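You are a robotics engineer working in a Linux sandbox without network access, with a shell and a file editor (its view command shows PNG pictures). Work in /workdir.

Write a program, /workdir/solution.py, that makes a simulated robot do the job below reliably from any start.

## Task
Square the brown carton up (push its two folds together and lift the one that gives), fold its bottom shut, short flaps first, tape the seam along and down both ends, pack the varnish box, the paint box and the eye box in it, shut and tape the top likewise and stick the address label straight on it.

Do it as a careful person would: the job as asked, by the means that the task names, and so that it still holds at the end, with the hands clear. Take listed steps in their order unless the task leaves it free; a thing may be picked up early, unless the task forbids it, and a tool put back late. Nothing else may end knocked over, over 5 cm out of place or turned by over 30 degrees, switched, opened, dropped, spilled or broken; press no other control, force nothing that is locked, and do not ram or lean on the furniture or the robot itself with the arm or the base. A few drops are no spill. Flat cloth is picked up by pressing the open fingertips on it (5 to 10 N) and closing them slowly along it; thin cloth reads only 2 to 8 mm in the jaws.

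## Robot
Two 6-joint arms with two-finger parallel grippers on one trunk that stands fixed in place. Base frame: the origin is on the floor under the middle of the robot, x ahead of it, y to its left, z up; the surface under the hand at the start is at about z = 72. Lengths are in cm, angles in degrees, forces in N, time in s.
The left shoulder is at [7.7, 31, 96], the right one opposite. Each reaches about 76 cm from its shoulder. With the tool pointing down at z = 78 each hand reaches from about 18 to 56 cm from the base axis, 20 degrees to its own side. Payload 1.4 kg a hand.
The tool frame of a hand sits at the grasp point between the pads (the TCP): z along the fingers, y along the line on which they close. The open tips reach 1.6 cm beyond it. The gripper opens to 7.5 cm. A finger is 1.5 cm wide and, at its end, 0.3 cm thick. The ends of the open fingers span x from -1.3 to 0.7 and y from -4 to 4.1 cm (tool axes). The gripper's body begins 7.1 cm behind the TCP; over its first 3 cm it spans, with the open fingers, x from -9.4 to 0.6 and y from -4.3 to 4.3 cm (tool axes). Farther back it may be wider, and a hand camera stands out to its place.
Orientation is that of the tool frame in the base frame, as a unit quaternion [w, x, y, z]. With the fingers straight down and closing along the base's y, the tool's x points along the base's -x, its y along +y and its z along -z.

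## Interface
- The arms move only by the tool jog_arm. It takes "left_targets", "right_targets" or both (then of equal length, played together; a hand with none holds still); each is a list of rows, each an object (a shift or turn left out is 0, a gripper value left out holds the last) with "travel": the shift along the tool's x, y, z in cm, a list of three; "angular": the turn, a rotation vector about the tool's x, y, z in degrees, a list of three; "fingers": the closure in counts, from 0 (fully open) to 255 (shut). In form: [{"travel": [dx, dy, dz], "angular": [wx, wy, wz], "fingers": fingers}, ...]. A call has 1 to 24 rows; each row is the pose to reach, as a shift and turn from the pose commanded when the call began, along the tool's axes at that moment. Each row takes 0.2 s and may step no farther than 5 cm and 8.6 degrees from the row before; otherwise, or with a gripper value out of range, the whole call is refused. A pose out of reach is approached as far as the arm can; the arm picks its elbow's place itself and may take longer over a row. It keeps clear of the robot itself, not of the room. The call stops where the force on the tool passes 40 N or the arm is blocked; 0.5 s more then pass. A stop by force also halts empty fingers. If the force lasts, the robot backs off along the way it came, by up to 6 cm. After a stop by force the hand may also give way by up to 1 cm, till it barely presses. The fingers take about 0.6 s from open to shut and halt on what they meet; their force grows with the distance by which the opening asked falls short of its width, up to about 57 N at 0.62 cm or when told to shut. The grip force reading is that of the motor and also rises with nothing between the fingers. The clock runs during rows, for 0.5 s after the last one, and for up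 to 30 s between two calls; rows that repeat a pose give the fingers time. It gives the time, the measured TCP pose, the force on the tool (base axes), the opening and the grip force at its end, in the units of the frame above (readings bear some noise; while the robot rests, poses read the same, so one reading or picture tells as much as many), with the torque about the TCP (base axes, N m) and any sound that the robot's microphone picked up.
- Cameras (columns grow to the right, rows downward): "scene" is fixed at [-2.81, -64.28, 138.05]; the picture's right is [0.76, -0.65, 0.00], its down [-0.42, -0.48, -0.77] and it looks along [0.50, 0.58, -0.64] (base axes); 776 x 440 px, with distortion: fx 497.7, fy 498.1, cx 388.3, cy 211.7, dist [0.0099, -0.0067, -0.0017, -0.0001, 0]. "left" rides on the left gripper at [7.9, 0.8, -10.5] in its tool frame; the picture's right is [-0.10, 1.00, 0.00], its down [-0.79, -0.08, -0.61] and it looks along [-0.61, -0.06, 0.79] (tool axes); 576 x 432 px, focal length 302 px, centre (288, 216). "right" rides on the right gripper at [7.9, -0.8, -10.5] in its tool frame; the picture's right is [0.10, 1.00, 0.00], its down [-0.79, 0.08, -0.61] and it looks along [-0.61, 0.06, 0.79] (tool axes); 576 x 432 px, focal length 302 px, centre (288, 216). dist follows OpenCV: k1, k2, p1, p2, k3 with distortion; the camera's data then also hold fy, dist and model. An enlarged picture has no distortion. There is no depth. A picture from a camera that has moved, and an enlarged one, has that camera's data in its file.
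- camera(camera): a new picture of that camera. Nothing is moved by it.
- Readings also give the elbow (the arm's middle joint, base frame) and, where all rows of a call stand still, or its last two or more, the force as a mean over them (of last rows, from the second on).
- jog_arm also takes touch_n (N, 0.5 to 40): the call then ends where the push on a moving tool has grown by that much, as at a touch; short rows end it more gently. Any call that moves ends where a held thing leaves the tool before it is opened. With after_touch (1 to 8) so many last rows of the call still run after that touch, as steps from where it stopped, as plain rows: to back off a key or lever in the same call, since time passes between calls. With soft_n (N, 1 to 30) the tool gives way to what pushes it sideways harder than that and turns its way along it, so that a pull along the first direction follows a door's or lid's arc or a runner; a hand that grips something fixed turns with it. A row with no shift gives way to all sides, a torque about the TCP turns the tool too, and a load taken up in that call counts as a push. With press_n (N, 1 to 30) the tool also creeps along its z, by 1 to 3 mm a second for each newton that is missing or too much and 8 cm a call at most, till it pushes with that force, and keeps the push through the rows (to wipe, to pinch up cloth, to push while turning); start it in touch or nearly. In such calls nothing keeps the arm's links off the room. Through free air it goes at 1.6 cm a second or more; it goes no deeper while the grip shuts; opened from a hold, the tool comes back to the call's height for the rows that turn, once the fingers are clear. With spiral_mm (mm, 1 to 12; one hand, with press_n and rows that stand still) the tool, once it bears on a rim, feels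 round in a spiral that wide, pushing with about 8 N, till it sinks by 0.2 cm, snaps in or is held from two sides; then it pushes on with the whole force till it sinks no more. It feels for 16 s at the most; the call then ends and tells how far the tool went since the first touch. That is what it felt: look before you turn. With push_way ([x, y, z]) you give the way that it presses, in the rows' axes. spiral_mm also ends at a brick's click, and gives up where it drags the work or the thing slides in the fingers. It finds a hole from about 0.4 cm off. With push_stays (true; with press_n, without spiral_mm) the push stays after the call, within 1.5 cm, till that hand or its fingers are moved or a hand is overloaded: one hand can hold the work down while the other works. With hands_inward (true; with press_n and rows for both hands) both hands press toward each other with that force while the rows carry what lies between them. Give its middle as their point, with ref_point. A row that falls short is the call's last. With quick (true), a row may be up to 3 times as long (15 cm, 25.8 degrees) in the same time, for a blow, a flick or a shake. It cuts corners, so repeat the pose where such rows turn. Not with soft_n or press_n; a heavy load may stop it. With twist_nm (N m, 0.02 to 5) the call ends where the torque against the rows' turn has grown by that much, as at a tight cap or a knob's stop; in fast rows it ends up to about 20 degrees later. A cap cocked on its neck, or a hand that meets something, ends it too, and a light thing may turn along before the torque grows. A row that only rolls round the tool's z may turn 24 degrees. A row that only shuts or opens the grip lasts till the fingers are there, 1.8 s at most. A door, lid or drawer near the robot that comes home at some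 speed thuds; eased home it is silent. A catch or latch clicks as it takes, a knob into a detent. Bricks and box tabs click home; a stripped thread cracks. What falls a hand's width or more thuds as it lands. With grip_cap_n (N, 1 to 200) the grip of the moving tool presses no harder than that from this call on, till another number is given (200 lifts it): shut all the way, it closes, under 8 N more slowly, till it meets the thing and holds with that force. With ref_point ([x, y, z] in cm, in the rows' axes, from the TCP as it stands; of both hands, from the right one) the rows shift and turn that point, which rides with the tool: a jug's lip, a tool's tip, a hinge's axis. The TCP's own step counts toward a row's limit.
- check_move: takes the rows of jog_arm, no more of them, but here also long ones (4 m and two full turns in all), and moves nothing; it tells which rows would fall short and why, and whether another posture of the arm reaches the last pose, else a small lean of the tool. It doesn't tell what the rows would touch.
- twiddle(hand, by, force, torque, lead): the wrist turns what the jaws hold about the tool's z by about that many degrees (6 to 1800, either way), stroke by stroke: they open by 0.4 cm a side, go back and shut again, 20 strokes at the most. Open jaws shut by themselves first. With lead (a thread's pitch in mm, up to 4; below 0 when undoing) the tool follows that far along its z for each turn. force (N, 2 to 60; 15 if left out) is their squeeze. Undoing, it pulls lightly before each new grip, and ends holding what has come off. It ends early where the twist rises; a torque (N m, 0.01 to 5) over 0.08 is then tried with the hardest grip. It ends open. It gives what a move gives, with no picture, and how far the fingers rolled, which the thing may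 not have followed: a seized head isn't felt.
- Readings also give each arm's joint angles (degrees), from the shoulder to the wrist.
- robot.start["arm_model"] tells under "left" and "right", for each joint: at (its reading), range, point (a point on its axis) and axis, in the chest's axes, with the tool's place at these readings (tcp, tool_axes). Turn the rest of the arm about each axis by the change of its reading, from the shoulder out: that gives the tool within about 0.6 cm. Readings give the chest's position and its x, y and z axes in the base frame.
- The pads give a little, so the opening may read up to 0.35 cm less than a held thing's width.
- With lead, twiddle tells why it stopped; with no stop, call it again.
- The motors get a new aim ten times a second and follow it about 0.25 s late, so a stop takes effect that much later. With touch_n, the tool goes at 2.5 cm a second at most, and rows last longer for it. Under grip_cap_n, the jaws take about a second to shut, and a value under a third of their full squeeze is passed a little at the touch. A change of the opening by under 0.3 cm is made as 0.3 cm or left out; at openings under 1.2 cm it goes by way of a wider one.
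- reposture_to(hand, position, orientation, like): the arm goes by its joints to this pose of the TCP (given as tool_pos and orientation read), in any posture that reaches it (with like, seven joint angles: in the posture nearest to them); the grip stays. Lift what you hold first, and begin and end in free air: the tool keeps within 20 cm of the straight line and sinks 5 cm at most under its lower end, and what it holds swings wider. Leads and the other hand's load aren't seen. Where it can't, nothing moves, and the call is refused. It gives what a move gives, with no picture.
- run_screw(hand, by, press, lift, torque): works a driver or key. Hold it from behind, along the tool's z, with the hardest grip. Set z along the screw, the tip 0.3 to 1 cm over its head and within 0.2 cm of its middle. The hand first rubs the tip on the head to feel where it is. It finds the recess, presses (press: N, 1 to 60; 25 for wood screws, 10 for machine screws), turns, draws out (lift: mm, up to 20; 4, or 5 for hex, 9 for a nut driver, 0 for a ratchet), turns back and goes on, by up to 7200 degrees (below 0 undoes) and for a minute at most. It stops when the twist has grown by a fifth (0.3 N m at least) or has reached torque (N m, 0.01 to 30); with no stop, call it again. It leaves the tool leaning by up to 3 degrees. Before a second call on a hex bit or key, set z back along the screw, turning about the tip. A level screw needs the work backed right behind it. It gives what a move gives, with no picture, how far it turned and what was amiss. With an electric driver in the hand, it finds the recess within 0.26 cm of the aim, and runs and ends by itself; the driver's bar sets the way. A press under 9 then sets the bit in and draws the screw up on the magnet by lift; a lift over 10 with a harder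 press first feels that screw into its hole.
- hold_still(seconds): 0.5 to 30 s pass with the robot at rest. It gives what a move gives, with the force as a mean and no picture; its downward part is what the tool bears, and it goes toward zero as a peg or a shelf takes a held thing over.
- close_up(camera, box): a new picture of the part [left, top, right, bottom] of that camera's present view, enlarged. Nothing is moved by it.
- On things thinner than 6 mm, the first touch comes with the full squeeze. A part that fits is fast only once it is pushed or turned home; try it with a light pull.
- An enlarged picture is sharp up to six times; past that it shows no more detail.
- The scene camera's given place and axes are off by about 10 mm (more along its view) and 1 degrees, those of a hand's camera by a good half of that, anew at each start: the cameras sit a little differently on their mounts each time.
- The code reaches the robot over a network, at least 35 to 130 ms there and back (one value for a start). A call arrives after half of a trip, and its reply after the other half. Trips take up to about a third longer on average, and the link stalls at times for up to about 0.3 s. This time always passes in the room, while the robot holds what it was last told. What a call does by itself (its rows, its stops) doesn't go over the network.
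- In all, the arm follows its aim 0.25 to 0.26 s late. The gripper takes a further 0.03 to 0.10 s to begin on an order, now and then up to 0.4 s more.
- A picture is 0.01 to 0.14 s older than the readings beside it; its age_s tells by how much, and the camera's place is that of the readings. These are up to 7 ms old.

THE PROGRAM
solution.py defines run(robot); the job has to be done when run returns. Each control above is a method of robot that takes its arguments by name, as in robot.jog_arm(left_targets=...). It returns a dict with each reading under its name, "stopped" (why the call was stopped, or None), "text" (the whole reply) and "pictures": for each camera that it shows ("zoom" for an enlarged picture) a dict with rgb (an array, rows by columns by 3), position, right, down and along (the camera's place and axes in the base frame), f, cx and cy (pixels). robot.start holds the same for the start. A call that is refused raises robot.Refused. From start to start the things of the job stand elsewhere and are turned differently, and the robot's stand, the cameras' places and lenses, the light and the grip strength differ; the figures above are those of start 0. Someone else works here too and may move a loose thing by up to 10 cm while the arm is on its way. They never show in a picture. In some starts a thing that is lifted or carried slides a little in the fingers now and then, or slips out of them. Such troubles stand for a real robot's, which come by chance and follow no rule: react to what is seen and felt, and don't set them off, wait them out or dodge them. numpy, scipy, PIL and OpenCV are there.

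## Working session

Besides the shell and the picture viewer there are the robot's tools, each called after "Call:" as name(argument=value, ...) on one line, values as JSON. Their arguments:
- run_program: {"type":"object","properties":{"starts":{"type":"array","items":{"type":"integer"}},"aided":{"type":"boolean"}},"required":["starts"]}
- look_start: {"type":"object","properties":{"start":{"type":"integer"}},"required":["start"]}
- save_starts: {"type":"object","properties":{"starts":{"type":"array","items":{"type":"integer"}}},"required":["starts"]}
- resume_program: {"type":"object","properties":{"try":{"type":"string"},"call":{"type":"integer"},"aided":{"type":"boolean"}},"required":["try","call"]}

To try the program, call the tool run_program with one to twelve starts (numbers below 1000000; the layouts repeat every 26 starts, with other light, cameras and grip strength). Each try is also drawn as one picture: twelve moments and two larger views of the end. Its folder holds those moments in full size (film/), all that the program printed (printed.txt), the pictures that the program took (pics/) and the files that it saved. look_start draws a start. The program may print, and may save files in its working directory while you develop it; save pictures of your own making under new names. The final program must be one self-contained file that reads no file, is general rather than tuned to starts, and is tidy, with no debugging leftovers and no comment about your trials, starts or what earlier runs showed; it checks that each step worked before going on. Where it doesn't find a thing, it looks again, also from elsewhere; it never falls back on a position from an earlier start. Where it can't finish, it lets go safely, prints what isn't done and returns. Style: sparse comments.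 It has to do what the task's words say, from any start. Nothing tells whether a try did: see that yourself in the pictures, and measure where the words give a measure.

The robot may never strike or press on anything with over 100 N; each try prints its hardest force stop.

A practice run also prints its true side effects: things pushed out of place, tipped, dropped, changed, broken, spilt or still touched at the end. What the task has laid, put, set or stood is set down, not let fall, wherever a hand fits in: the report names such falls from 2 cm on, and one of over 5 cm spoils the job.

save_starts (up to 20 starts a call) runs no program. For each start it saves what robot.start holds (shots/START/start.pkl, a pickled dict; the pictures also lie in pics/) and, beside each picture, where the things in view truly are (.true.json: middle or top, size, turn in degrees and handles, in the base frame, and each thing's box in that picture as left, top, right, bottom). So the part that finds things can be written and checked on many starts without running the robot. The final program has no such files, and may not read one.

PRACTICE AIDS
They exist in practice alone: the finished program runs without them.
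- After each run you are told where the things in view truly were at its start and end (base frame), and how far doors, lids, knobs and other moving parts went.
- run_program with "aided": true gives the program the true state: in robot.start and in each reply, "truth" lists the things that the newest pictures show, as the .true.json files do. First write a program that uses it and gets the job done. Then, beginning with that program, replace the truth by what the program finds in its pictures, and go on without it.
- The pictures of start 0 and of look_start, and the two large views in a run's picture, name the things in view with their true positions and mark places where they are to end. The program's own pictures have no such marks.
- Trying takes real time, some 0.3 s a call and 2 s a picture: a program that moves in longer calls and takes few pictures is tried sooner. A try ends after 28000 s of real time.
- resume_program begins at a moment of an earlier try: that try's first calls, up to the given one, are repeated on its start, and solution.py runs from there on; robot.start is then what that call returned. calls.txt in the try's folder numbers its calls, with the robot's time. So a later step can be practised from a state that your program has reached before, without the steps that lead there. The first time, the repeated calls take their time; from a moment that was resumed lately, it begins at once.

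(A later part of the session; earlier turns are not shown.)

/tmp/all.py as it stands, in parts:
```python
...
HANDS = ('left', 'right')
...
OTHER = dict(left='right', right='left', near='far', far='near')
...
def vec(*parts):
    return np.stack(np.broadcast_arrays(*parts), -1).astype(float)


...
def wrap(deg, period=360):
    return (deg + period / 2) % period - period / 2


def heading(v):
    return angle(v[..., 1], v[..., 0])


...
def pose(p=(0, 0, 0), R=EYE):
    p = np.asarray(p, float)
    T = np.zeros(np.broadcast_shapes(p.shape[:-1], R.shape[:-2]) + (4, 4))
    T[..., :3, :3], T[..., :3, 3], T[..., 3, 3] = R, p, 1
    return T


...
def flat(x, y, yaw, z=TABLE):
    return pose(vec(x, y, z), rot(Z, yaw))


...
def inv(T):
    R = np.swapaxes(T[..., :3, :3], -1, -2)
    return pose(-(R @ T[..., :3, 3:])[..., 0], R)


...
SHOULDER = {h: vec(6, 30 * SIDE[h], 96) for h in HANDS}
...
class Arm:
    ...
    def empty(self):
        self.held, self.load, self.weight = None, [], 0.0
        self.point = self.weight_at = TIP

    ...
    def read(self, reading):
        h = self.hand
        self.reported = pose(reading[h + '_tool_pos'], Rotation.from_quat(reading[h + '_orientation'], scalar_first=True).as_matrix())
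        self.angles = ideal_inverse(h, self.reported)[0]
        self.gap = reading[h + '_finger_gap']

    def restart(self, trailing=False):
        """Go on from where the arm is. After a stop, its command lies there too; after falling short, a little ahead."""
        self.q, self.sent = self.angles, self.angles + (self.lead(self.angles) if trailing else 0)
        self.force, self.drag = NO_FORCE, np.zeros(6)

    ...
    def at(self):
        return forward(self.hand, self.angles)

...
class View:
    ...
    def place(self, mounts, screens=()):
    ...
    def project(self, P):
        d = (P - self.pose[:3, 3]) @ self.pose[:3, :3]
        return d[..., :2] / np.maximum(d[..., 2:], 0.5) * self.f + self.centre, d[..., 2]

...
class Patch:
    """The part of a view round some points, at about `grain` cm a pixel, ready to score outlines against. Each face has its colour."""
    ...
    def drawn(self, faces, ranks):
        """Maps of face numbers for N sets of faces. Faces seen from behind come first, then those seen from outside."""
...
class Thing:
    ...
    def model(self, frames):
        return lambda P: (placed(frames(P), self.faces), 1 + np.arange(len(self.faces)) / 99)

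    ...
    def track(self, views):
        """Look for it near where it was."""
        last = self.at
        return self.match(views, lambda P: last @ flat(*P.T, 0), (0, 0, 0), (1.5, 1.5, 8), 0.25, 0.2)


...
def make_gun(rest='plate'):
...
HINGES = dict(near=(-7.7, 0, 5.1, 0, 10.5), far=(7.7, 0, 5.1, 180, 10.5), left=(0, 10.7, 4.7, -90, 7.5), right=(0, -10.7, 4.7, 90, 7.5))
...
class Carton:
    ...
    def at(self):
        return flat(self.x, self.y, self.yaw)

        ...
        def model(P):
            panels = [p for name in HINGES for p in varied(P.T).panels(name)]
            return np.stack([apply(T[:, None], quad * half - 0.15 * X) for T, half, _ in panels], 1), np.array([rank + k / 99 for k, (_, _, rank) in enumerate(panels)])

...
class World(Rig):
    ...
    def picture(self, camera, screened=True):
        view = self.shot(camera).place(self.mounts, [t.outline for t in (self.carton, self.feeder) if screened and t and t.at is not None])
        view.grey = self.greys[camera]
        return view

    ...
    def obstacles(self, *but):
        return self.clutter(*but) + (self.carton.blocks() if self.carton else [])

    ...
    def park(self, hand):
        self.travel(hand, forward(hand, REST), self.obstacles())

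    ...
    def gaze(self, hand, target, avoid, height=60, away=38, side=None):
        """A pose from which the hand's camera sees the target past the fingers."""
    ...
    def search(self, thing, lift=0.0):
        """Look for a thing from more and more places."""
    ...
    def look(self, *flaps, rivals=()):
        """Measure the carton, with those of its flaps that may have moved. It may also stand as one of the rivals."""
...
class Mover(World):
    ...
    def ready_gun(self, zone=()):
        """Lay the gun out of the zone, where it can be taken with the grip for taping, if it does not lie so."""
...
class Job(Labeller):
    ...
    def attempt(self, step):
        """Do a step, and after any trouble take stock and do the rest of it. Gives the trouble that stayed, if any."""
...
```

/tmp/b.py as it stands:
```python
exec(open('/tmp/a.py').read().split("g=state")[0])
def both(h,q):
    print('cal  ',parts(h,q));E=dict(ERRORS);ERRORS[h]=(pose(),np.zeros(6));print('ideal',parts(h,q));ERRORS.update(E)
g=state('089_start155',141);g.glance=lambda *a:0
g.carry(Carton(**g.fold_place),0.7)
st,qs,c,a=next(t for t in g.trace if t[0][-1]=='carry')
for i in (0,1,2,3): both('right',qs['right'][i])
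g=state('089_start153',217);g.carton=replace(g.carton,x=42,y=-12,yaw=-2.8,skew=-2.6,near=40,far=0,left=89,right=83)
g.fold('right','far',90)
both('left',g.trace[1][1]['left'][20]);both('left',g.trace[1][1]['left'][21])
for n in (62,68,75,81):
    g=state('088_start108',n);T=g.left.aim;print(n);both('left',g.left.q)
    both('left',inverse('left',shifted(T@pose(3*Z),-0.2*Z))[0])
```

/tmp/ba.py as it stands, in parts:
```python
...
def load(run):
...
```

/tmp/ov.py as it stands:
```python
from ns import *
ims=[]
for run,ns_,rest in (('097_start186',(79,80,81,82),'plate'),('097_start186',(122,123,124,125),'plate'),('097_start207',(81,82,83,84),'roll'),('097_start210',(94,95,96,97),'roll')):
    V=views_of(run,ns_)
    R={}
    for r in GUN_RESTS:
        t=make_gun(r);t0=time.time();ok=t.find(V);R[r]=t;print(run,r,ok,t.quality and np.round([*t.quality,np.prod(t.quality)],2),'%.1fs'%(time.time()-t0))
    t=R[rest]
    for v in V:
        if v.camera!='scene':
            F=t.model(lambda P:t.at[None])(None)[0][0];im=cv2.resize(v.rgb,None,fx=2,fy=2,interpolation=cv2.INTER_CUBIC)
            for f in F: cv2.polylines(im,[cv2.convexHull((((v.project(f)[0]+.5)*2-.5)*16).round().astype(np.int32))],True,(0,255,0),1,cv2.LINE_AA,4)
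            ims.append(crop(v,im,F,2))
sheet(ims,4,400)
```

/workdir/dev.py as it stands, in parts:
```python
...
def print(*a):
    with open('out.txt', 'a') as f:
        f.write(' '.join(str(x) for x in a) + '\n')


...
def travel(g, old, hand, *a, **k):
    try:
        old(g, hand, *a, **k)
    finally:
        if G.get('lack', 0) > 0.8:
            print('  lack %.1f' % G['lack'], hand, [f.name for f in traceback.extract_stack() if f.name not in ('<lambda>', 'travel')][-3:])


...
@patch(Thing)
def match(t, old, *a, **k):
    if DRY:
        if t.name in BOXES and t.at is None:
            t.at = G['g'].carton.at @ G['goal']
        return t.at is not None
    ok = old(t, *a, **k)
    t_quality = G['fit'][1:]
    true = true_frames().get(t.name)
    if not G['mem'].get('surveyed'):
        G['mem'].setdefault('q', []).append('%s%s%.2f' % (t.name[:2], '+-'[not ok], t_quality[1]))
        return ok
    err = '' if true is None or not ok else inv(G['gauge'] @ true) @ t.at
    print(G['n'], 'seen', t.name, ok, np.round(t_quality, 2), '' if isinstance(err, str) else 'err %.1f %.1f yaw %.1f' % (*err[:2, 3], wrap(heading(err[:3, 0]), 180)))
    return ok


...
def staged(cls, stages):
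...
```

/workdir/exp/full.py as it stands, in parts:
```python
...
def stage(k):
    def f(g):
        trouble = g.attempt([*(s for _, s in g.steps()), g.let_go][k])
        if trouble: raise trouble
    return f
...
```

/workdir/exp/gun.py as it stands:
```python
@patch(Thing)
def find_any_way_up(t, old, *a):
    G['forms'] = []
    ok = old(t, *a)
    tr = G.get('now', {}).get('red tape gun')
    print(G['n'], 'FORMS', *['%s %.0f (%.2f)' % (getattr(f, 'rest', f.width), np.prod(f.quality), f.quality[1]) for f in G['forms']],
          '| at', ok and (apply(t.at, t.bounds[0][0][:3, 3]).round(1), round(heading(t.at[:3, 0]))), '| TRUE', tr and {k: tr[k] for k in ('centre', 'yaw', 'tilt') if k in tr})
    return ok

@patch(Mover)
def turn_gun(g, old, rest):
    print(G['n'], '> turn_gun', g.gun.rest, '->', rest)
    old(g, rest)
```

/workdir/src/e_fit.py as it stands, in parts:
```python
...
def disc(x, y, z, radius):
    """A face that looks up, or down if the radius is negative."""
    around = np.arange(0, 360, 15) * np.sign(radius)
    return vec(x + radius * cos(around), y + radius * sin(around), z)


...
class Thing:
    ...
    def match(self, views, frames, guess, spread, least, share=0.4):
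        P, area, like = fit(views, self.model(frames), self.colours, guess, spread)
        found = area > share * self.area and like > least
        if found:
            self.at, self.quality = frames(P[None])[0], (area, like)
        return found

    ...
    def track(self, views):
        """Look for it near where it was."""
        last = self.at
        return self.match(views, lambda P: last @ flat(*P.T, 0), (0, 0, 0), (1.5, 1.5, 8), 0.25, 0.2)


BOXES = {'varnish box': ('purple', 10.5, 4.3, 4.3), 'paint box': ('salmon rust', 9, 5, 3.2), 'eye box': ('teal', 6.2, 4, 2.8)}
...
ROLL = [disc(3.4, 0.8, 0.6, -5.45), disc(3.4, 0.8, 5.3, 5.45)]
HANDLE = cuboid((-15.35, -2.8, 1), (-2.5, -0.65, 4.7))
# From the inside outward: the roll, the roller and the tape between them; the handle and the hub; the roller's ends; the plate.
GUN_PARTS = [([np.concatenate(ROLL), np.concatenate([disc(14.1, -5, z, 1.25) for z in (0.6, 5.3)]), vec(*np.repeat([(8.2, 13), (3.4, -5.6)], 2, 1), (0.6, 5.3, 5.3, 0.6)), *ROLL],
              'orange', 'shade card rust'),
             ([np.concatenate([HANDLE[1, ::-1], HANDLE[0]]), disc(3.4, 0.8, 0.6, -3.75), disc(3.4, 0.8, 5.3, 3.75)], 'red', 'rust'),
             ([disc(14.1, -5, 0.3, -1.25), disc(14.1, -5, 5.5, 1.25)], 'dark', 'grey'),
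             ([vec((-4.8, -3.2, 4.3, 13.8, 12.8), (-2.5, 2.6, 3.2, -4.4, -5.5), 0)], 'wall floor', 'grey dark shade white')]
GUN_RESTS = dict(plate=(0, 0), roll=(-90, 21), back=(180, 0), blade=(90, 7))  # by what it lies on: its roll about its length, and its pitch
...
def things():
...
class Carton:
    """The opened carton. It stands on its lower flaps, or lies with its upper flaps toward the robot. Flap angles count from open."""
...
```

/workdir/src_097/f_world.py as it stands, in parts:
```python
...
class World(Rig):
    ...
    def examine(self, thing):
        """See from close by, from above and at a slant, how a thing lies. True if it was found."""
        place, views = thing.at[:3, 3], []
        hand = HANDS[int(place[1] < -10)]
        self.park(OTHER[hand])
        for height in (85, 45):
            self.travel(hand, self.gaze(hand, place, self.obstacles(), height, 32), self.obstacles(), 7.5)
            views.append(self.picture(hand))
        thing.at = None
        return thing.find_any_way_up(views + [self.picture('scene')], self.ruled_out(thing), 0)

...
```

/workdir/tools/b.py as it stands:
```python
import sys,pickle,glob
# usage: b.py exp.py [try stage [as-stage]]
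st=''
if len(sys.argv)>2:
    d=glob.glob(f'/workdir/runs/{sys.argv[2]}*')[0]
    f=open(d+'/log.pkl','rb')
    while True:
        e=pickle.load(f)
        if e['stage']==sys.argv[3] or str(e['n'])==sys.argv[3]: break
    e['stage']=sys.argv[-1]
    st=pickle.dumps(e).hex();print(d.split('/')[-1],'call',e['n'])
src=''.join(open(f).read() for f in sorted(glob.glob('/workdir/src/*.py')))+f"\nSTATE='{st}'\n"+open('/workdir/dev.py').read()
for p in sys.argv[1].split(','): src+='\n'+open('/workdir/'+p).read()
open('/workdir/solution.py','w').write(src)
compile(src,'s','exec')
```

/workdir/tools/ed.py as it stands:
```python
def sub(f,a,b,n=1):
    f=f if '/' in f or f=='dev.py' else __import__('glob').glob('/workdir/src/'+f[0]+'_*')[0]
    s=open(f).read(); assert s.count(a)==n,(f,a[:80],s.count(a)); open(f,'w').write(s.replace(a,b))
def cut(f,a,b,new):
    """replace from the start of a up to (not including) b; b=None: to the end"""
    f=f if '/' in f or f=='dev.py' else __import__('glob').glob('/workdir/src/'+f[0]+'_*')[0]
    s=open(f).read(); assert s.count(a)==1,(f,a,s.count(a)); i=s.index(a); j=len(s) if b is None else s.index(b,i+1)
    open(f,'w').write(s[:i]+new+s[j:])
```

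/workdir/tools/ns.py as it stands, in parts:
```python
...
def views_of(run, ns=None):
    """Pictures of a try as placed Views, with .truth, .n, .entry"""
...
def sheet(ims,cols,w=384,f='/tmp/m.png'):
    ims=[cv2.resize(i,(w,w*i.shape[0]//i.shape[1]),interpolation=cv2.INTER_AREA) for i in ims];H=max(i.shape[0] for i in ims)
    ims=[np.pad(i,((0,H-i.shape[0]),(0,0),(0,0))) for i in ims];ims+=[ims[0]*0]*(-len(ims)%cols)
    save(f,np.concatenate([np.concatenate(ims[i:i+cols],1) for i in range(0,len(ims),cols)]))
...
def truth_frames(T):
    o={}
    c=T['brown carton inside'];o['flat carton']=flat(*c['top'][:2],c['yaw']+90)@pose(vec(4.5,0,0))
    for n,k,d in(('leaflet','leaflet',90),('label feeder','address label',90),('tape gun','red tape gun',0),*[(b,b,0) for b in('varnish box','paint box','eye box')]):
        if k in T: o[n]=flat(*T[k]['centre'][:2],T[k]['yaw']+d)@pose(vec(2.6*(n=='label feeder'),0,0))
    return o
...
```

```bash
cd /workdir && python3 -c "
import pickle,numpy as np
np.set_printoptions(precision=2,suppress=True,linewidth=170)
a,b=(np.array(pickle.load(open('/tmp/reg_%s.pkl'%s,'rb'))['tg']) for s in ('src_097','src'))
k=(np.abs(b[:,:2]).max(1)>0.55)|(b[:,4]<0.7)
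print(np.c_[a[k,:5],b[k]])"
```

```text
[[  0.62   0.1    1.42   0.68   1.01   0.66   0.09   1.31   0.8    1.73 157.   295.  ]
 [  0.5    0.1    0.77   0.65   1.     0.55   0.12   1.12   0.78   1.71 157.   844.  ]
 [  0.29   0.04   0.35   0.79   0.77   1.04   0.22   1.22   0.83   1.28 157.   855.  ]
 [  0.06  -0.13  -0.09   0.72   0.84   0.62   0.15   1.63   0.81   1.42 159.   830.  ]
 [  0.59  -0.62  -0.59   0.7    1.15   0.71  -0.64  -0.72   0.76   2.22 169.   254.  ]
 [ -0.32  -0.25  -0.13   0.7    1.3    0.61  -0.15   0.3    0.8    2.07 169.   784.  ]
 [ -0.15  -0.58  -0.93   0.74   0.99  -0.18  -0.61  -1.09   0.76   1.88 169.   795.  ]
 [  0.05   0.35   0.17   0.51   0.4    0.02   0.31  -0.24   0.58   0.68 174.   356.  ]
 [ -0.07  -0.07   0.6    0.75   0.91   0.59  -0.01   0.83   0.79   1.47 174.   905.  ]
 [  0.09  -0.21   0.26   0.55   0.42   0.05  -0.25   0.3    0.62   0.66 178.   644.  ]
 [  0.22  -0.1   -0.21   0.67   1.32   0.68   0.05   0.38   0.7    2.25 202.   831.  ]
 [  0.2   -0.11   0.07   0.75   1.07   1.49   0.03   0.85   0.81   1.67 202.   842.  ]
 [  9.     9.    99.     0.     0.     0.26   0.58  -1.01   0.72   0.55 186.    69.  ]
 [  9.     9.    99.     0.     0.     0.26   0.58  -1.01   0.72   0.55 186.    69.  ]
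 [  0.06   0.46   0.6    0.36   0.35   0.12   0.55  -0.88   0.76   0.25 207.    68.  ]
 [ -0.68  -0.05   0.24   0.46   1.53  -0.8   -0.01   0.     0.64   1.92 210.    68.  ]
 [ -0.02   0.65  -1.23   0.44   1.33   0.12   0.78  -0.9    0.66   1.63 210.    80.  ]]
```

```bash
cd /workdir && cat > /tmp/ov2.py <<'E'
from ns import *
ims=[]
for run,n in (('095_start202',842),('093_start157',855),('093_start169',784)):
    V=views_of(run,(n-1,n));s=V[0].entry;t=make_gun();t.at=s['things']['tape gun'];t.track(V)
    T={t['name']:t for v in V for t in v.truth or []}['red tape gun'];true=s['G']['gauge']@flat(*T['centre'][:2],T['yaw'])
    v=V[0];im=cv2.resize(v.rgb,None,fx=2,fy=2,interpolation=cv2.INTER_CUBIC)
    for at,col in((t.at,(0,255,0)),(true,(0,200,255))):
        F=t.model(lambda P:at[None])(None)[0][0]
        for f in F[[0,4,5,7,10]]: cv2.polylines(im,[cv2.convexHull((((v.project(f)[0]+.5)*2-.5)*16).round().astype(np.int32))],True,col,1,cv2.LINE_AA,4)
    ims.append(im)
    p=Patch(v,F.reshape(-1,3),t.colours,0.1);ids=next(p.drawn(*t.model(lambda P:true[None])(None)))
    o=sum(od*cv2.LUT(ids,own) for od,own in p.odds);ims.append(np.uint8(np.repeat((o*127+128)[...,None],3,2)))
sheet(ims,2,560)
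E
PYTHONPATH=tools:$PYTHONPATH python3 /tmp/ov2.py
```

```text
(no output)
```

View /tmp/m.png

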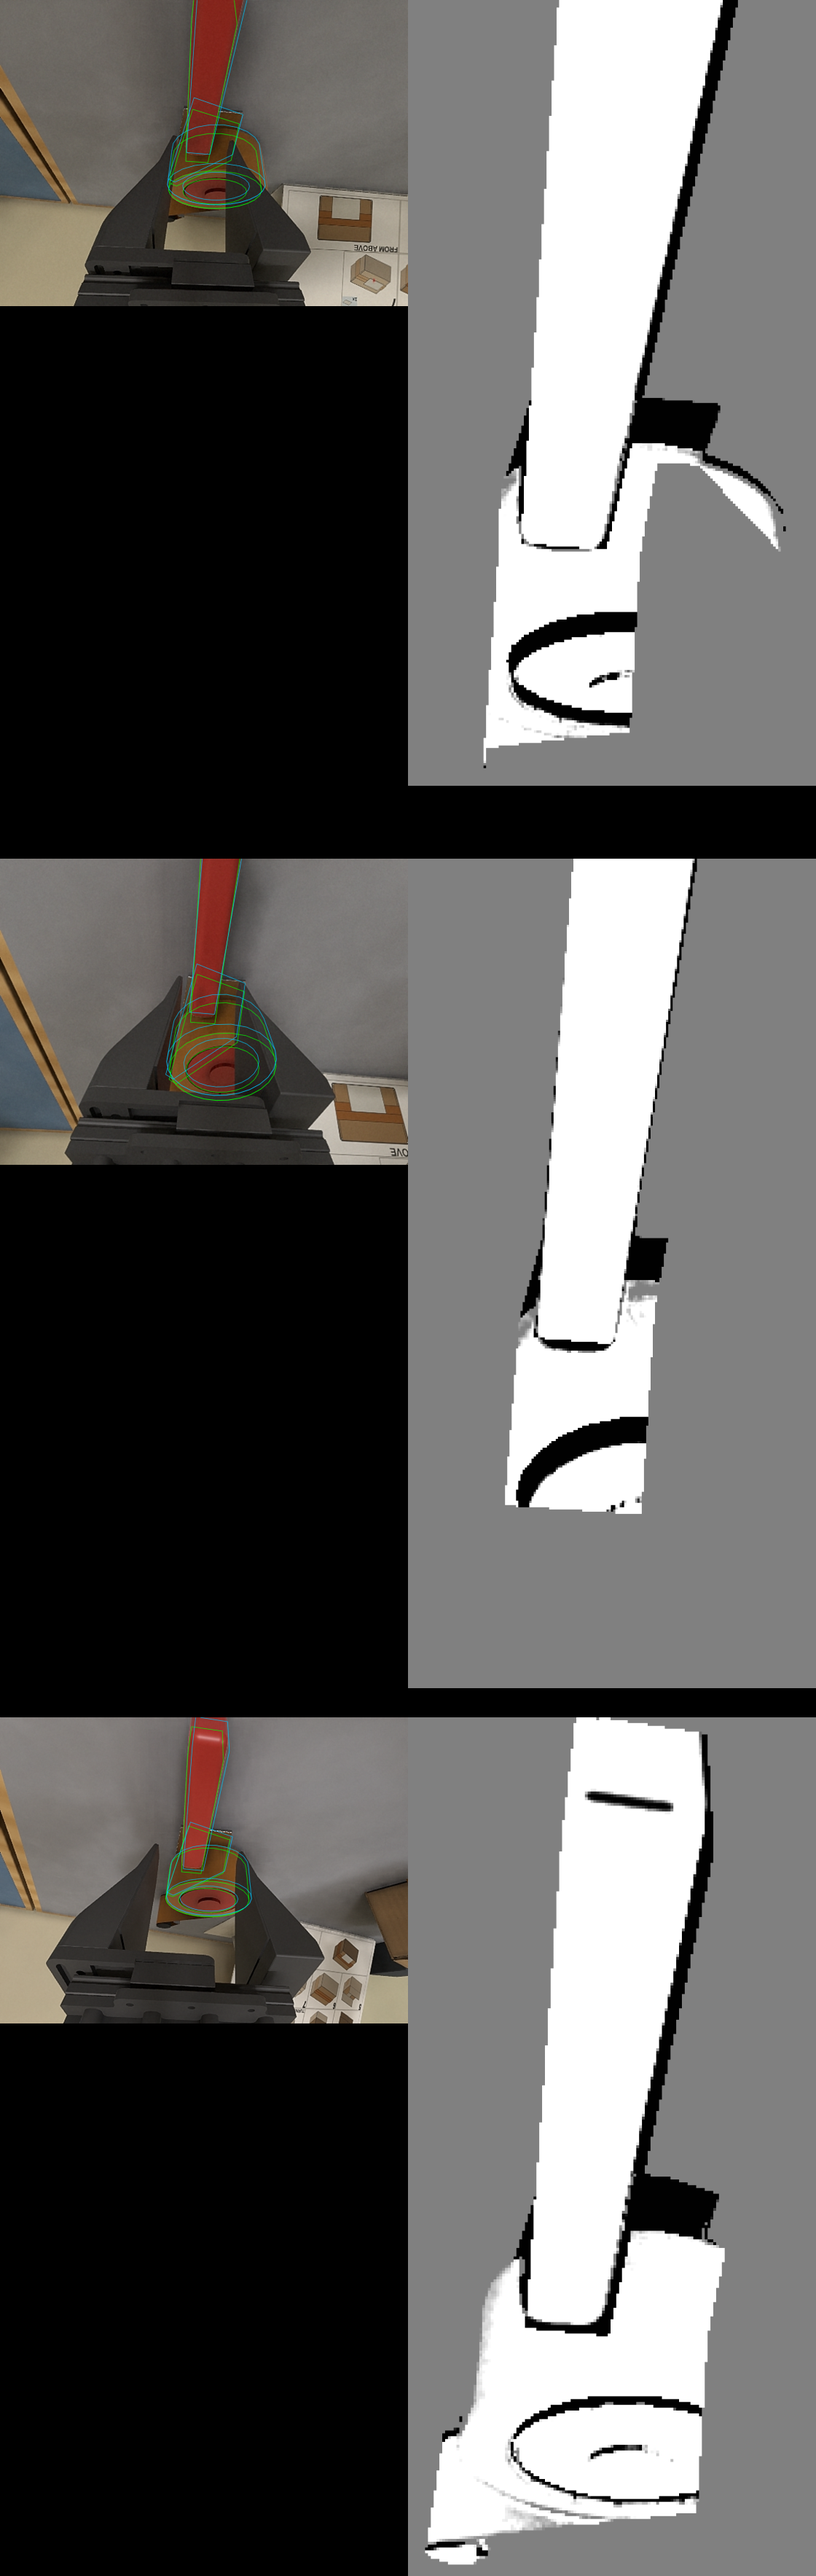

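```bash
cd /workdir && PYTHONPATH=tools python3 - <<'E'
from ed import *
sub('e',"'wall floor', 'grey dark shade white')","'wall floor', 'grey dark shade white orange card')")
E
rm -rf /workdir/src_b; cp -r src src_b; sed -i 's/disc(3.4, 0.8, 5.3, 3.75)/disc(3.4, 0.8, 5.45, 3.75)/; s/disc(3.4, 0.8, 0.6, -3.75)/disc(3.4, 0.8, 0.45, -3.75)/' src_b/e_fit.py
(SRC=src_b PYTHONPATH=tools:$PYTHONPATH python3 /tmp/reg.py > /tmp/old.txt 2>&1 &  PYTHONPATH=tools:$PYTHONPATH python3 /tmp/reg.py > /tmp/new.txt 2>&1; wait); cat /tmp/new.txt; echo; cat /tmp/old.txt
```

```text
sg 17 missed [] mean [ 0.04 -0.04 -1.27  0.58 10.09] sd [0.17 0.16 0.67] max [0.46 0.43 3.22] min [0.54 8.26]
sf 17 missed [] mean [ 0.07  0.   -0.19  0.74  9.61] sd [0.08 0.08 0.37] max [0.21 0.18 0.88] min [0.69 8.97]
tg 78 missed [] mean [ 0.15 -0.07  0.18  0.71  2.11] sd [0.33 0.23 0.75] max [1.39 0.78 1.86] min [0.55 0.25]
tf 14 missed [] mean [ 0.12 -0.02 -0.57  0.8   2.16] sd [0.17 0.19 0.88] max [0.49 0.39 2.28] min [0.72 1.21]
hand 29 missed [] mean [-0.05 -0.02  0.43  0.69  1.84] sd [0.16 0.21 0.57] max [0.39 0.42 1.36] min [0.51 1.12]

sg 17 missed [] mean [-0.02 -0.03 -1.13  0.58 10.11] sd [0.14 0.16 0.66] max [0.28 0.42 2.82] min [0.54 8.21]
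sf 17 missed [] mean [ 0.07  0.   -0.19  0.74  9.61] sd [0.08 0.08 0.37] max [0.21 0.18 0.88] min [0.69 8.97]
tg 78 missed [] mean [ 0.1  -0.07  0.19  0.71  2.11] sd [0.3  0.24 0.77] max [1.36 0.76 1.93] min [0.55 0.25]
tf 14 missed [] mean [ 0.12 -0.02 -0.57  0.8   2.16] sd [0.17 0.19 0.88] max [0.49 0.39 2.28] min [0.72 1.21]
hand 29 missed [] mean [-0.05 -0.02  0.43  0.69  1.85] sd [0.21 0.21 0.57] max [0.63 0.42 1.36] min [0.51 1.14]
```

```bash
cd /workdir && rm -rf src_b && cp -r src src_b && PYTHONPATH=tools python3 - <<'E'
from ed import *
sub('/workdir/src_b/e_fit.py',"""        return self.match(views, lambda P: last @ flat(*P.T, 0), (0, 0, 0), (1.5, 1.5, 8), 0.25, 0.2)
""","""        found = self.match(views, lambda P: last @ flat(*P.T), (0, 0, 0, 0), (1.5, 1.5, 8, 0.3), 0.25, 0.2)
        self.at = pose(vec(*self.at[:2, 3], last[2, 3]), self.at[:3, :3])
        return found
""")
E
cat > /tmp/reg2.py <<'E'
import os;os.environ['OMP_NUM_THREADS']=os.environ['OPENBLAS_NUM_THREADS']='1'
from ns import *
cv2.setNumThreads(1)
import re
out={}
key={'tape gun':('red tape gun',0,0),'label feeder':('address label',2.6,90),**{b:(b,0,0) for b in BOXES}}
for d in sorted(glob.glob('/workdir/runs/093_*')+glob.glob('/workdir/runs/095_*')):
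    run=d.split('/')[-1]
    for n,name in re.findall(r'^(\d+) seen (tape gun|label feeder|\w+ box)',open(d+'/out.txt').read(),re.M):
        n=int(n);V=views_of(run,(n-1,n))
        if len(V)!=2 or V[1].camera!='scene': continue
        s=V[0].entry;T={t['name']:t for v in V for t in v.truth or []}
        ths=things();ths['label feeder'].at=s['things']['label feeder'];c=s['carton'] and Carton(**s['carton'])
        for v in V: v.place(s['plain']['mounts'],[t.outline for t in (c,ths['label feeder']) if t])
        t=ths[name];t.at=s['things'][name];k,dx,dy=key[name]
        if t.at is not None and k in T:
            ok=t.track(V);E=inv(s['G']['gauge']@flat(*T[k]['centre'][:2],T[k]['yaw']+dy)@pose(dx*X))@t.at
            out.setdefault(name,[]).append([*E[:2,3],wrap(heading(E[:3,0]),180),t.quality[1],t.quality[0]/t.area,int(run[-3:]),n] if ok else [9,9,9,0,0,int(run[-3:]),n])
for k,v in out.items():
    v=np.array(v);g=v[v[:,0]<9];print(k,len(v),'missed',v[v[:,0]>=9][:,5:].tolist(),'mean',g[:,:5].mean(0),'sd',g[:,:3].std(0),'max',np.abs(g[:,:3]).max(0),'min',g[:,3:5].min(0))
E
(SRC=src_b PYTHONPATH=tools:$PYTHONPATH python3 /tmp/reg2.py > /tmp/old.txt 2>&1 &  PYTHONPATH=tools:$PYTHONPATH python3 /tmp/reg2.py > /tmp/new.txt 2>&1; wait); cat /tmp/new.txt; echo; cat /tmp/old.txt
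```

```text
eye box 37 missed [[157.0, 534.0], [157.0, 534.0], [157.0, 534.0], [157.0, 534.0], [186.0, 555.0], [186.0, 555.0], [186.0, 555.0], [186.0, 555.0]] mean [ 0.03 -0.01 -0.19  0.65  1.62] sd [0.26 0.23 0.54] max [0.64 0.51 1.76] min [0.53 1.11]
tape gun 70 missed [] mean [ 0.17 -0.1   0.27  0.71  2.2 ] sd [0.33 0.18 0.72] max [1.39 0.65 1.86] min [0.55 0.66]
varnish box 33 missed [] mean [-0.06  0.03 -0.2   0.64  2.08] sd [0.31 0.22 0.56] max [0.7  0.56 1.77] min [0.48 1.29]
paint box 39 missed [] mean [-0.07  0.07 -0.12  0.62  1.68] sd [0.27 0.46 0.69] max [0.71 2.56 2.7 ] min [0.43 1.12]
label feeder 14 missed [] mean [ 0.12 -0.02 -0.57  0.8   2.16] sd [0.17 0.19 0.88] max [0.49 0.39 2.28] min [0.72 1.21]

eye box 37 missed [[157.0, 534.0], [157.0, 534.0], [157.0, 534.0], [157.0, 534.0], [186.0, 555.0], [186.0, 555.0], [186.0, 555.0], [186.0, 555.0]] mean [ 0.04 -0.02 -0.14  0.65  1.61] sd [0.28 0.21 0.59] max [0.68 0.52 1.39] min [0.52 1.09]
tape gun 70 missed [[172.0, 398.0], [172.0, 398.0]] mean [ 0.3  -0.09  0.33  0.72  2.2 ] sd [0.46 0.19 0.61] max [1.82 0.65 1.73] min [0.57 0.67]
varnish box 33 missed [] mean [-0.09  0.03 -0.16  0.64  2.08] sd [0.3  0.22 0.39] max [0.69 0.56 0.83] min [0.48 1.27]
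paint box 39 missed [] mean [-0.06  0.06 -0.08  0.62  1.7 ] sd [0.3  0.47 0.55] max [0.7  2.6  2.49] min [0.44 1.11]
label feeder 14 missed [] mean [ 0.13  0.02 -0.11  0.8   2.16] sd [0.19 0.23 0.65] max [0.42 0.36 2.09] min [0.74 1.24]
```

```bash
cd /workdir && rm -rf src_b && cp -r src src_b && PYTHONPATH=tools python3 - <<'E'
from ed import *
cut('/workdir/src_b/e_fit.py',"# From the inside outward","             ([disc(14.1","""# From the inside outward: the roll, the roller and the tape between them; the handle; the roll's faces; the roller's ends; the plate.
GUN_PARTS = [([np.concatenate(ROLL), np.concatenate([disc(14.1, -5, z, 1.25) for z in (0.6, 5.3)]), vec(*np.repeat([(8.2, 13), (3.4, -5.6)], 2, 1), (0.6, 5.3, 5.3, 0.6))],
              'orange', 'shade card rust'), ([np.concatenate([HANDLE[1, ::-1], HANDLE[0]])], 'red', 'rust'), (ROLL, 'orange red', 'shade card rust'),
""")
E
(SRC=src_b PYTHONPATH=tools:$PYTHONPATH python3 /tmp/reg.py > /tmp/old.txt 2>&1 &  SRC=src_b PYTHONPATH=tools:$PYTHONPATH python3 /tmp/ov.py > /tmp/new.txt 2>&1; wait); cat /tmp/new.txt; echo; cat /tmp/old.txt
```

```text
097_start186 plate True [382.24   0.72 274.43] 2.0s
097_start186 roll False None 0.8s
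097_start186 back True [303.12   0.33 101.08] 2.1s
097_start186 blade False None 1.1s
097_start186 plate True [270.04   0.72 195.76] 1.9s
097_start186 roll False None 1.9s
097_start186 back True [158.06   0.22  35.52] 1.5s
097_start186 blade False None 1.6s
097_start207 plate False None 2.2s
097_start207 roll True [314.89   0.56 175.85] 1.8s
097_start207 back False None 1.8s
097_start207 blade False None 1.7s
097_start210 plate False None 3.4s
097_start210 roll True [253.99   0.74 189.21] 2.6s
097_start210 back False None 2.8s
097_start210 blade True [349.17   0.43 149.85] 2.1s

sg 17 missed [] mean [-0.05 -0.03 -1.16  0.6  10.51] sd [0.12 0.19 0.67] max [0.28 0.44 2.88] min [0.55 8.52]
sf 17 missed [] mean [ 0.07  0.   -0.19  0.74  9.61] sd [0.08 0.08 0.37] max [0.21 0.18 0.88] min [0.69 8.97]
tg 78 missed [] mean [-0.01 -0.1   0.05  0.74  2.18] sd [0.24 0.24 0.68] max [0.79 0.71 1.97] min [0.59 0.2 ]
tf 14 missed [] mean [ 0.12 -0.02 -0.57  0.8   2.16] sd [0.17 0.19 0.88] max [0.49 0.39 2.28] min [0.72 1.21]
hand 29 missed [] mean [-0.02 -0.02  0.43  0.71  1.79] sd [0.18 0.21 0.57] max [0.55 0.42 1.36] min [0.52 1.03]
```

```bash
cd /workdir && cp src_b/e_fit.py src/e_fit.py && rm -rf src_b && cat src/c_rig.py && sed -n 690,730p runs/096_start210/calls.txt | cut -c1-110
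```

```text
# ------------------------------------------------------------------ motion

STIFFNESS = np.radians(vec(80, 80, 80, 10, 10, 10))
NO_FORCE = np.zeros(3)


def carried(rods, grip):
    return [(*apply(inv(grip), [a, b]), r) for a, b, r in rods]


class Arm:
    """One arm. Its soft joints are commanded ahead by their friction and by the load they are to bear."""

    def __init__(self, hand, reading):
        self.hand = hand
        self.empty()
        self.read(reading)
        self.restart()

    def empty(self):
        self.held, self.load, self.weight = None, [], 0.0
        self.point = self.weight_at = TIP

    def take(self, thing, grip):
        """Note that the hand holds a thing, with this pose in the thing's frame."""
        self.held, self.grip, self.weight = thing, grip, thing.weight
        self.load = carried(thing.rods, grip)
        self.weight_at = (self.load[0][0] + self.load[0][1]) / 2

    def check_hold(self):
        thing = self.held
        if thing and self.gap < thing.width - 0.9:
            self.empty()
            raise Halt(f'the {thing.name} has slipped out of the fingers')

    def read(self, reading):
        h = self.hand
        self.reported = pose(reading[h + '_tool_pos'], Rotation.from_quat(reading[h + '_orientation'], scalar_first=True).as_matrix())
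        self.angles = ideal_inverse(h, self.reported)[0]
        self.gap = reading[h + '_finger_gap']

    def restart(self, trailing=False):
        """Go on from where the arm is. After a stop, its command lies there too; after falling short, a little ahead."""
        self.q, self.sent = self.angles, self.angles + (self.lead(self.angles) if trailing else 0)
        self.force, self.drag = NO_FORCE, np.zeros(6)

    @property
    def at(self):
        return forward(self.hand, self.angles)

    @property
    def aim(self):
        return forward(self.hand, self.q)

    @property
    def tip(self):
        return apply(self.at, self.point)

    def lead(self, q):
        reach = norm((chain(self.hand, q)[1][4] - SHOULDER[self.hand])[:2])
        friction = vec(0.25, 0.02 * reach, 0.62, 0.5, 0.38, 0.36)
        return friction * self.drag + vec(0, 0.05, -0.2, 0, 0, 0) + leverage(self.hand, q, self.weight_at) @ Z * self.weight / STIFFNESS

    def command(self, T, force):
        q, room = inverse(self.hand, T)
        if room < -1.5:
            raise Halt(f'the {self.hand} hand cannot reach its work')
        self.drag = np.clip(self.drag + (q - self.q) / 0.12, -1, 1)
        self.q, self.force = q, force
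        q = np.clip(q + self.lead(q) + leverage(self.hand, q, self.point) @ force / STIFFNESS, LOW + 0.3, HIGH - 0.3)
        q[2] = max(q[2], 26)
        return q


class Rig:
    def __init__(self, robot):
        self.robot = robot
        ERRORS.update({h: (pose(), np.zeros(6)) for h in HANDS})
        self.arms = {h: Arm(h, robot.start) for h in HANDS}
        self.left, self.right = self.arms['left'], self.arms['right']
        self.edge, self.side = 20, 45

    def call(self, name, **args):
        try:
            reply = getattr(self.robot, name)(**args)
        except self.robot.Refused as why:
            raise Halt(f'the robot refused: {why}') from why
        if 'left_tool_pos' in reply:
            for arm in self.arms.values():
                arm.read(reply)
        return reply

    def follow(self, paths, gaps=None, **options):
        """Play equally long lists of (pose, force), a row each. True if nothing stopped them."""
        rows = {h: [self.arms[h].sent] for h in paths}
        for steps in zip(*paths.values()):
            goal = {h: self.arms[h].command(*step) for h, step in zip(paths, steps)}
            spans = [apart(forward(h, rows[h][-1]), forward(h, goal[h])) for h in paths]
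            parts = max(1, *(math.ceil(max(d / 4.3, a / 7.6)) for d, a in spans))
            for h in paths:
                rows[h] += list(np.linspace(rows[h][-1], goal[h], parts + 1)[1:])
        for first in range(1, len(next(iter(rows.values()))), 24):
            args = dict(options)
            for h in paths:
                arm, poses = self.arms[h], ideal_chain(h, np.array(rows[h][first - 1:first + 24]))[0]
                grip = {'fingers': int(round(255 * (1 - gaps[h] / 7.5)))} if gaps and h in gaps else {}
                args[h + '_targets'] = [dict(travel=D[:3, 3].tolist(), angular=turn_vector(D[:3, :3]).tolist(), **grip)
                                        for D in inv(poses[0]) @ poses[1:]]
                arm.sent = rows[h][:first + 24][-1]
            reply = self.call('jog_arm', **args)
            stopped = reply['stopped'] or 'out of reach' in reply['text']
            if stopped:
                for h in HANDS if reply['stopped'] else paths:
                    self.arms[h].restart(not reply['stopped'])
            for arm in self.arms.values():
                arm.check_hold()
            if stopped:
                return False
        return True

    def line(self, goals, forces=None, step=2.5, turn=6.0, rest=0, **options):
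        """Straight moves, with the forces ramped along them."""
        forces = forces or {}
        count = 1
        for h, T in goals.items():
            d, a = apart(self.arms[h].aim, T)
            count = max(count, math.ceil(max(d / step, a / turn, np.linalg.norm(forces.get(h, NO_FORCE) - self.arms[h].force) / 4)))
        ts = [(i + 1) / count for i in range(count)] + [1] * rest
        return self.follow({h: [(blend(self.arms[h].aim, T, t), self.arms[h].force * (1 - t) + forces.get(h, NO_FORCE) * t) for t in ts]
                            for h, T in goals.items()}, **options)

    def other(self, hand):
        arm = self.arms[OTHER[hand]]
        return arm_blocks(arm.hand, arm.q, arm.gap, arm.load)

    def choose(self, hand, paths, cost, gap, avoid, work=(), margin=2.5):
        best, score = best_path({hand: paths}, cost, gap, avoid, work, self.arms[hand].load, margin)
        if score >= OUT_OF_REACH:
            raise Halt(f'the {hand} hand cannot reach its work')
        return best

    def travel(self, hand, T, avoid, gap=None, pace=1.0):
        """A move through free air. What the hand holds stays over the table."""
        arm = self.arms[hand]
        way = route(hand, arm.q, inverse(hand, T)[0], max(arm.gap, gap or 0), [*avoid, *self.other(hand)], arm.load, self.edge + 5 if arm.held else -99)
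        qs = np.concatenate([np.linspace(a, b, math.ceil(joint_steps(a, b) / pace) + 2)[1:] for a, b in zip(way, way[1:])])
        if not self.follow({hand: [(P, NO_FORCE) for P in [*forward(hand, qs[:-1]), T]]}, None if gap is None else {hand: gap}):
            raise Halt(f'the {hand} hand was stopped on its way')
        if self.resync(hand):
            self.line({hand: T})

    def resync(self, hand):
        """In free air an arm rests near its aim. If it does not, its command is taken anew from where it is."""
        arm = self.arms[hand]
        astray = lambda: norm(vec(*apart(arm.aim, arm.at)) / (1.5, 3)) > 1
        if astray():
            self.call('hold_still', seconds=0.5)
        if not astray():
            return False
        arm.restart(True)
        return True

    def grip(self, hand, gap, rows=4, **options):
        arm = self.arms[hand]
        return self.follow({hand: [(arm.aim, arm.force)] * rows}, {hand: gap}, **options)
690 1329.1 s jog_arm
691 1329.2 s camera
692 1329.3 s camera
693 1329.4 s camera
694 1335.6 s jog_arm
695 1336.6 s jog_arm
696 1340.8 s jog_arm
697 1340.9 s camera
698 1341.0 s camera
699 1342.4 s jog_arm
700 1345.4 s jog_arm
701 1347.4 s jog_arm
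702 1349.4 s jog_arm
703 1354.9 s jog_arm
704 1359.2 s jog_arm
705 1360.0 s jog_arm
706 1361.8 s jog_arm
707 1362.6 s jog_arm
708 1364.6 s jog_arm
709 1366.8 s jog_arm
710 1371.2 s jog_arm
711 1375.3 s jog_arm
712 1377.5 s jog_arm
713 1377.5 s camera
714 1377.7 s camera
715 1377.8 s camera
716 1378.6 s camera
717 1381.2 s jog_arm
718 1383.4 s jog_arm
719 1383.5 s camera
720 1386.0 s jog_arm
721 1388.4 s jog_arm
722 1388.5 s camera
723 1388.6 s camera
724 1388.7 s camera
725 1394.1 s jog_arm
726 1399.6 s jog_arm
727 1401.6 s jog_arm
728 1401.7 s camera
729 1401.8 s camera
730 1401.9 s camera
```

```bash
cd /workdir && PYTHONPATH=tools python3 - <<'E'
from ed import *
cut('f','        place, views = thing.at[:3, 3], []','        thing.at = None\n        return thing.find_any',"""        place, across, views = thing.at[:3, 3], thing.at[:3, 1], []
        hand = HANDS[int(place[1] < -10)]
        self.park(OTHER[hand])
        for height, side in ((85, None), (50, heading(across * (across @ (SHOULDER[hand] - place))))):
            self.travel(hand, self.gaze(hand, place, self.obstacles(), height, 36, side), self.obstacles(), 7.5)
            views.append(self.picture(hand))
""")
sub('f','from above and at a slant,','from above and from its side,')
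E
cat > exp/fall.py <<'E'
def setup(g):
    for a in g.arms.values():
        a.empty(); a.read(g.robot.start); a.restart(True)
    for b in g.boxes: b.at, b.inside = None, vec(0, 0, 1)
    g.flat.at, g.gun.home, g.gun.taken_from, g.gun.at = None, g.gun.at, g.gun.at, None
    g.carton = Carton(46, -19, 43, 0, 45, 45, 85, 85, 90)
    g.look(*HINGES)
def tried(f):
    def h(g):
        trouble = g.attempt(lambda: f(g))
        if trouble: raise trouble
    return h
run = staged(Job, [('head', setup), ('seek', tried(lambda g: g.search(g.gun))), ('ready', tried(lambda g: g.ready_gun())), ('gun', stage(8)), ('clear', stage(9))])
E
sed -i "s/^def match(t, old, \*a, \*\*k):/def match(t, old, *a, **k):\n    if 'find' in [f.name for f in traceback.extract_stack()] and G['mem'].get('surveyed') and t.name == 'tape gun': return old(t, *a, **k)/" dev.py
python3 tools/b.py exp/full.py,exp/gun.py,exp/fall.py 097_start210 head
```

```text
097_start210 call 52
```

Call:
resume_program(try="096_start210", call=713, aided=true)

```text
start 210: the program ran to its end; ended at 2214 s after 305 calls; force stops 0; side effects: none; picture: runs/098_start210/film.png
truly, at the start (base frame, cm): brown carton middle [51.1, -21.2, 72.2], turned -70.0 degrees; varnish box middle [41.7, 8.4, 74.1], turned -131.0 degrees; brown carton inside top [46.9, -22.7, 79.8], turned -70.0 degrees; paint box middle [56.0, 20.3, 73.6], turned 82.0 degrees; eye box middle [45.1, 21.2, 73.4], turned 25.0 degrees; address label middle [53.0, 3.0, 79.5], turned -104.0 degrees; brown carton left bottom flap middle [42.0, -21.3, 72.8], turned to 0.0 degrees (shut 90.0, open 0.0); brown carton front bottom flap middle [42.7, -24.2, 72.2], turned to 0.0 degrees (shut 90.0, open 0.0); brown carton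 back bottom flap middle [47.7, -38.3, 73.1], turned to 0.0 degrees (shut 90.0, open 0.0); brown carton left wall middle [50.1, -18.4, 72.8], turned to 2.0 degrees (shut 90.0, open 0.0); brown carton back wall middle [56.1, -35.4, 73.1], turned to 178.0 degrees (shut 90.0, open 0.0); gift tray middle [35.3, 55.0, 73.7], turned -90.0 degrees; brown carton left top flap middle [58.1, -15.6, 72.8], turned to 0.0 degrees (shut 90.0, open 0.0); brown carton front top flap middle [59.4, -18.3, 72.2], turned to 0.0 degrees (shut 90.0, open 0.0); brown carton back top flap middle [64.5, -32.4, 73.1], turned to 0.0 degrees (shut 90.0, open 0.0); folded yellow t-shirt middle [56.5, 54.6, 75.0], turned -89.0 degrees
truly, at the end (base frame, cm): brown carton middle [50.9, -14.0, 77.2], turned -45.0 degrees; paint box middle [43.7, -21.4, 74.3], turned 133.0 degrees; eye box middle [44.7, -23.2, 77.3], turned -45.0 degrees; address label middle [53.0, 3.0, 79.5], turned -104.0 degrees; red tape gun middle [43.2, -69.1, 74.7], turned 86.0 degrees; brown carton right top flap middle [50.3, -24.3, 82.2], turned to 86.4 degrees (shut 90.0, open 0.0); brown carton back top flap middle [41.8, -23.0, 85.1], turned to 42.3 degrees (shut 90.0, open 0.0); brown carton right wall middle [53.0, -27.0, 77.2], turned to 89.7 degrees (shut 90.0, open 0.0); brown carton back wall middle [40.0, -24.8, 77.2], turned to 90.3 degrees (shut 90.0, open 0.0); brown carton right bottom flap middle [50.3, -24.3, 72.5], turned to 89.7 degrees (shut 90.0, open 0.0); brown carton front top flap middle [49.1, -15.8, 85.1], turned to 43.4 degrees (shut 90.0, open 0.0); brown carton left top flap middle [40.6, -14.5, 82.2], turned to 86.5 degrees (shut 90.0, open 0.0); brown carton left wall middle [38.0, -11.8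, 77.2], turned to 89.7 degrees (shut 90.0, open 0.0); leaflet middle [81.5, -24.6, 85.3], turned -90.0 degrees
truly, parts that move: brown carton left bottom flap turns from 90 (shut) to 0 (open) degrees: 0 at the start, 0 to 113.6 on the way, 89.7 at the end; brown carton front bottom flap turns from 90 (shut) to 0 (open) degrees: 0 at the start, -1.4 to 90.3 on the way, 90 at the end; brown carton back bottom flap turns from 90 (shut) to 0 (open) degrees: 0 at the start, -0.5 to 90.3 on the way, 90 at the end; brown carton left wall turns from 90 (shut) to 0 (open) degrees: 2 at the start, 2 to 135 on the way, 89.7 at the end; brown carton back wall turns from 90 (shut) to 0 (open) degrees: 178 at the start, 45 to 178 on the way, 90.3 at the end; brown carton left top flap turns from 90 (shut) to 0 (open) degrees: 0 at the start, -0.1 to 110.3 on the way, 86.5 at the end; brown carton front top flap turns from 90 (shut) to 0 (open) degrees: 0 at the start, -2.5 to 90 on the way, 43.4 at the end; brown carton back top flap turns from 90 (shut) to 0 (open) degrees: 0 at the start, -1.5 to 90 on the way, 42.3 at the end
```

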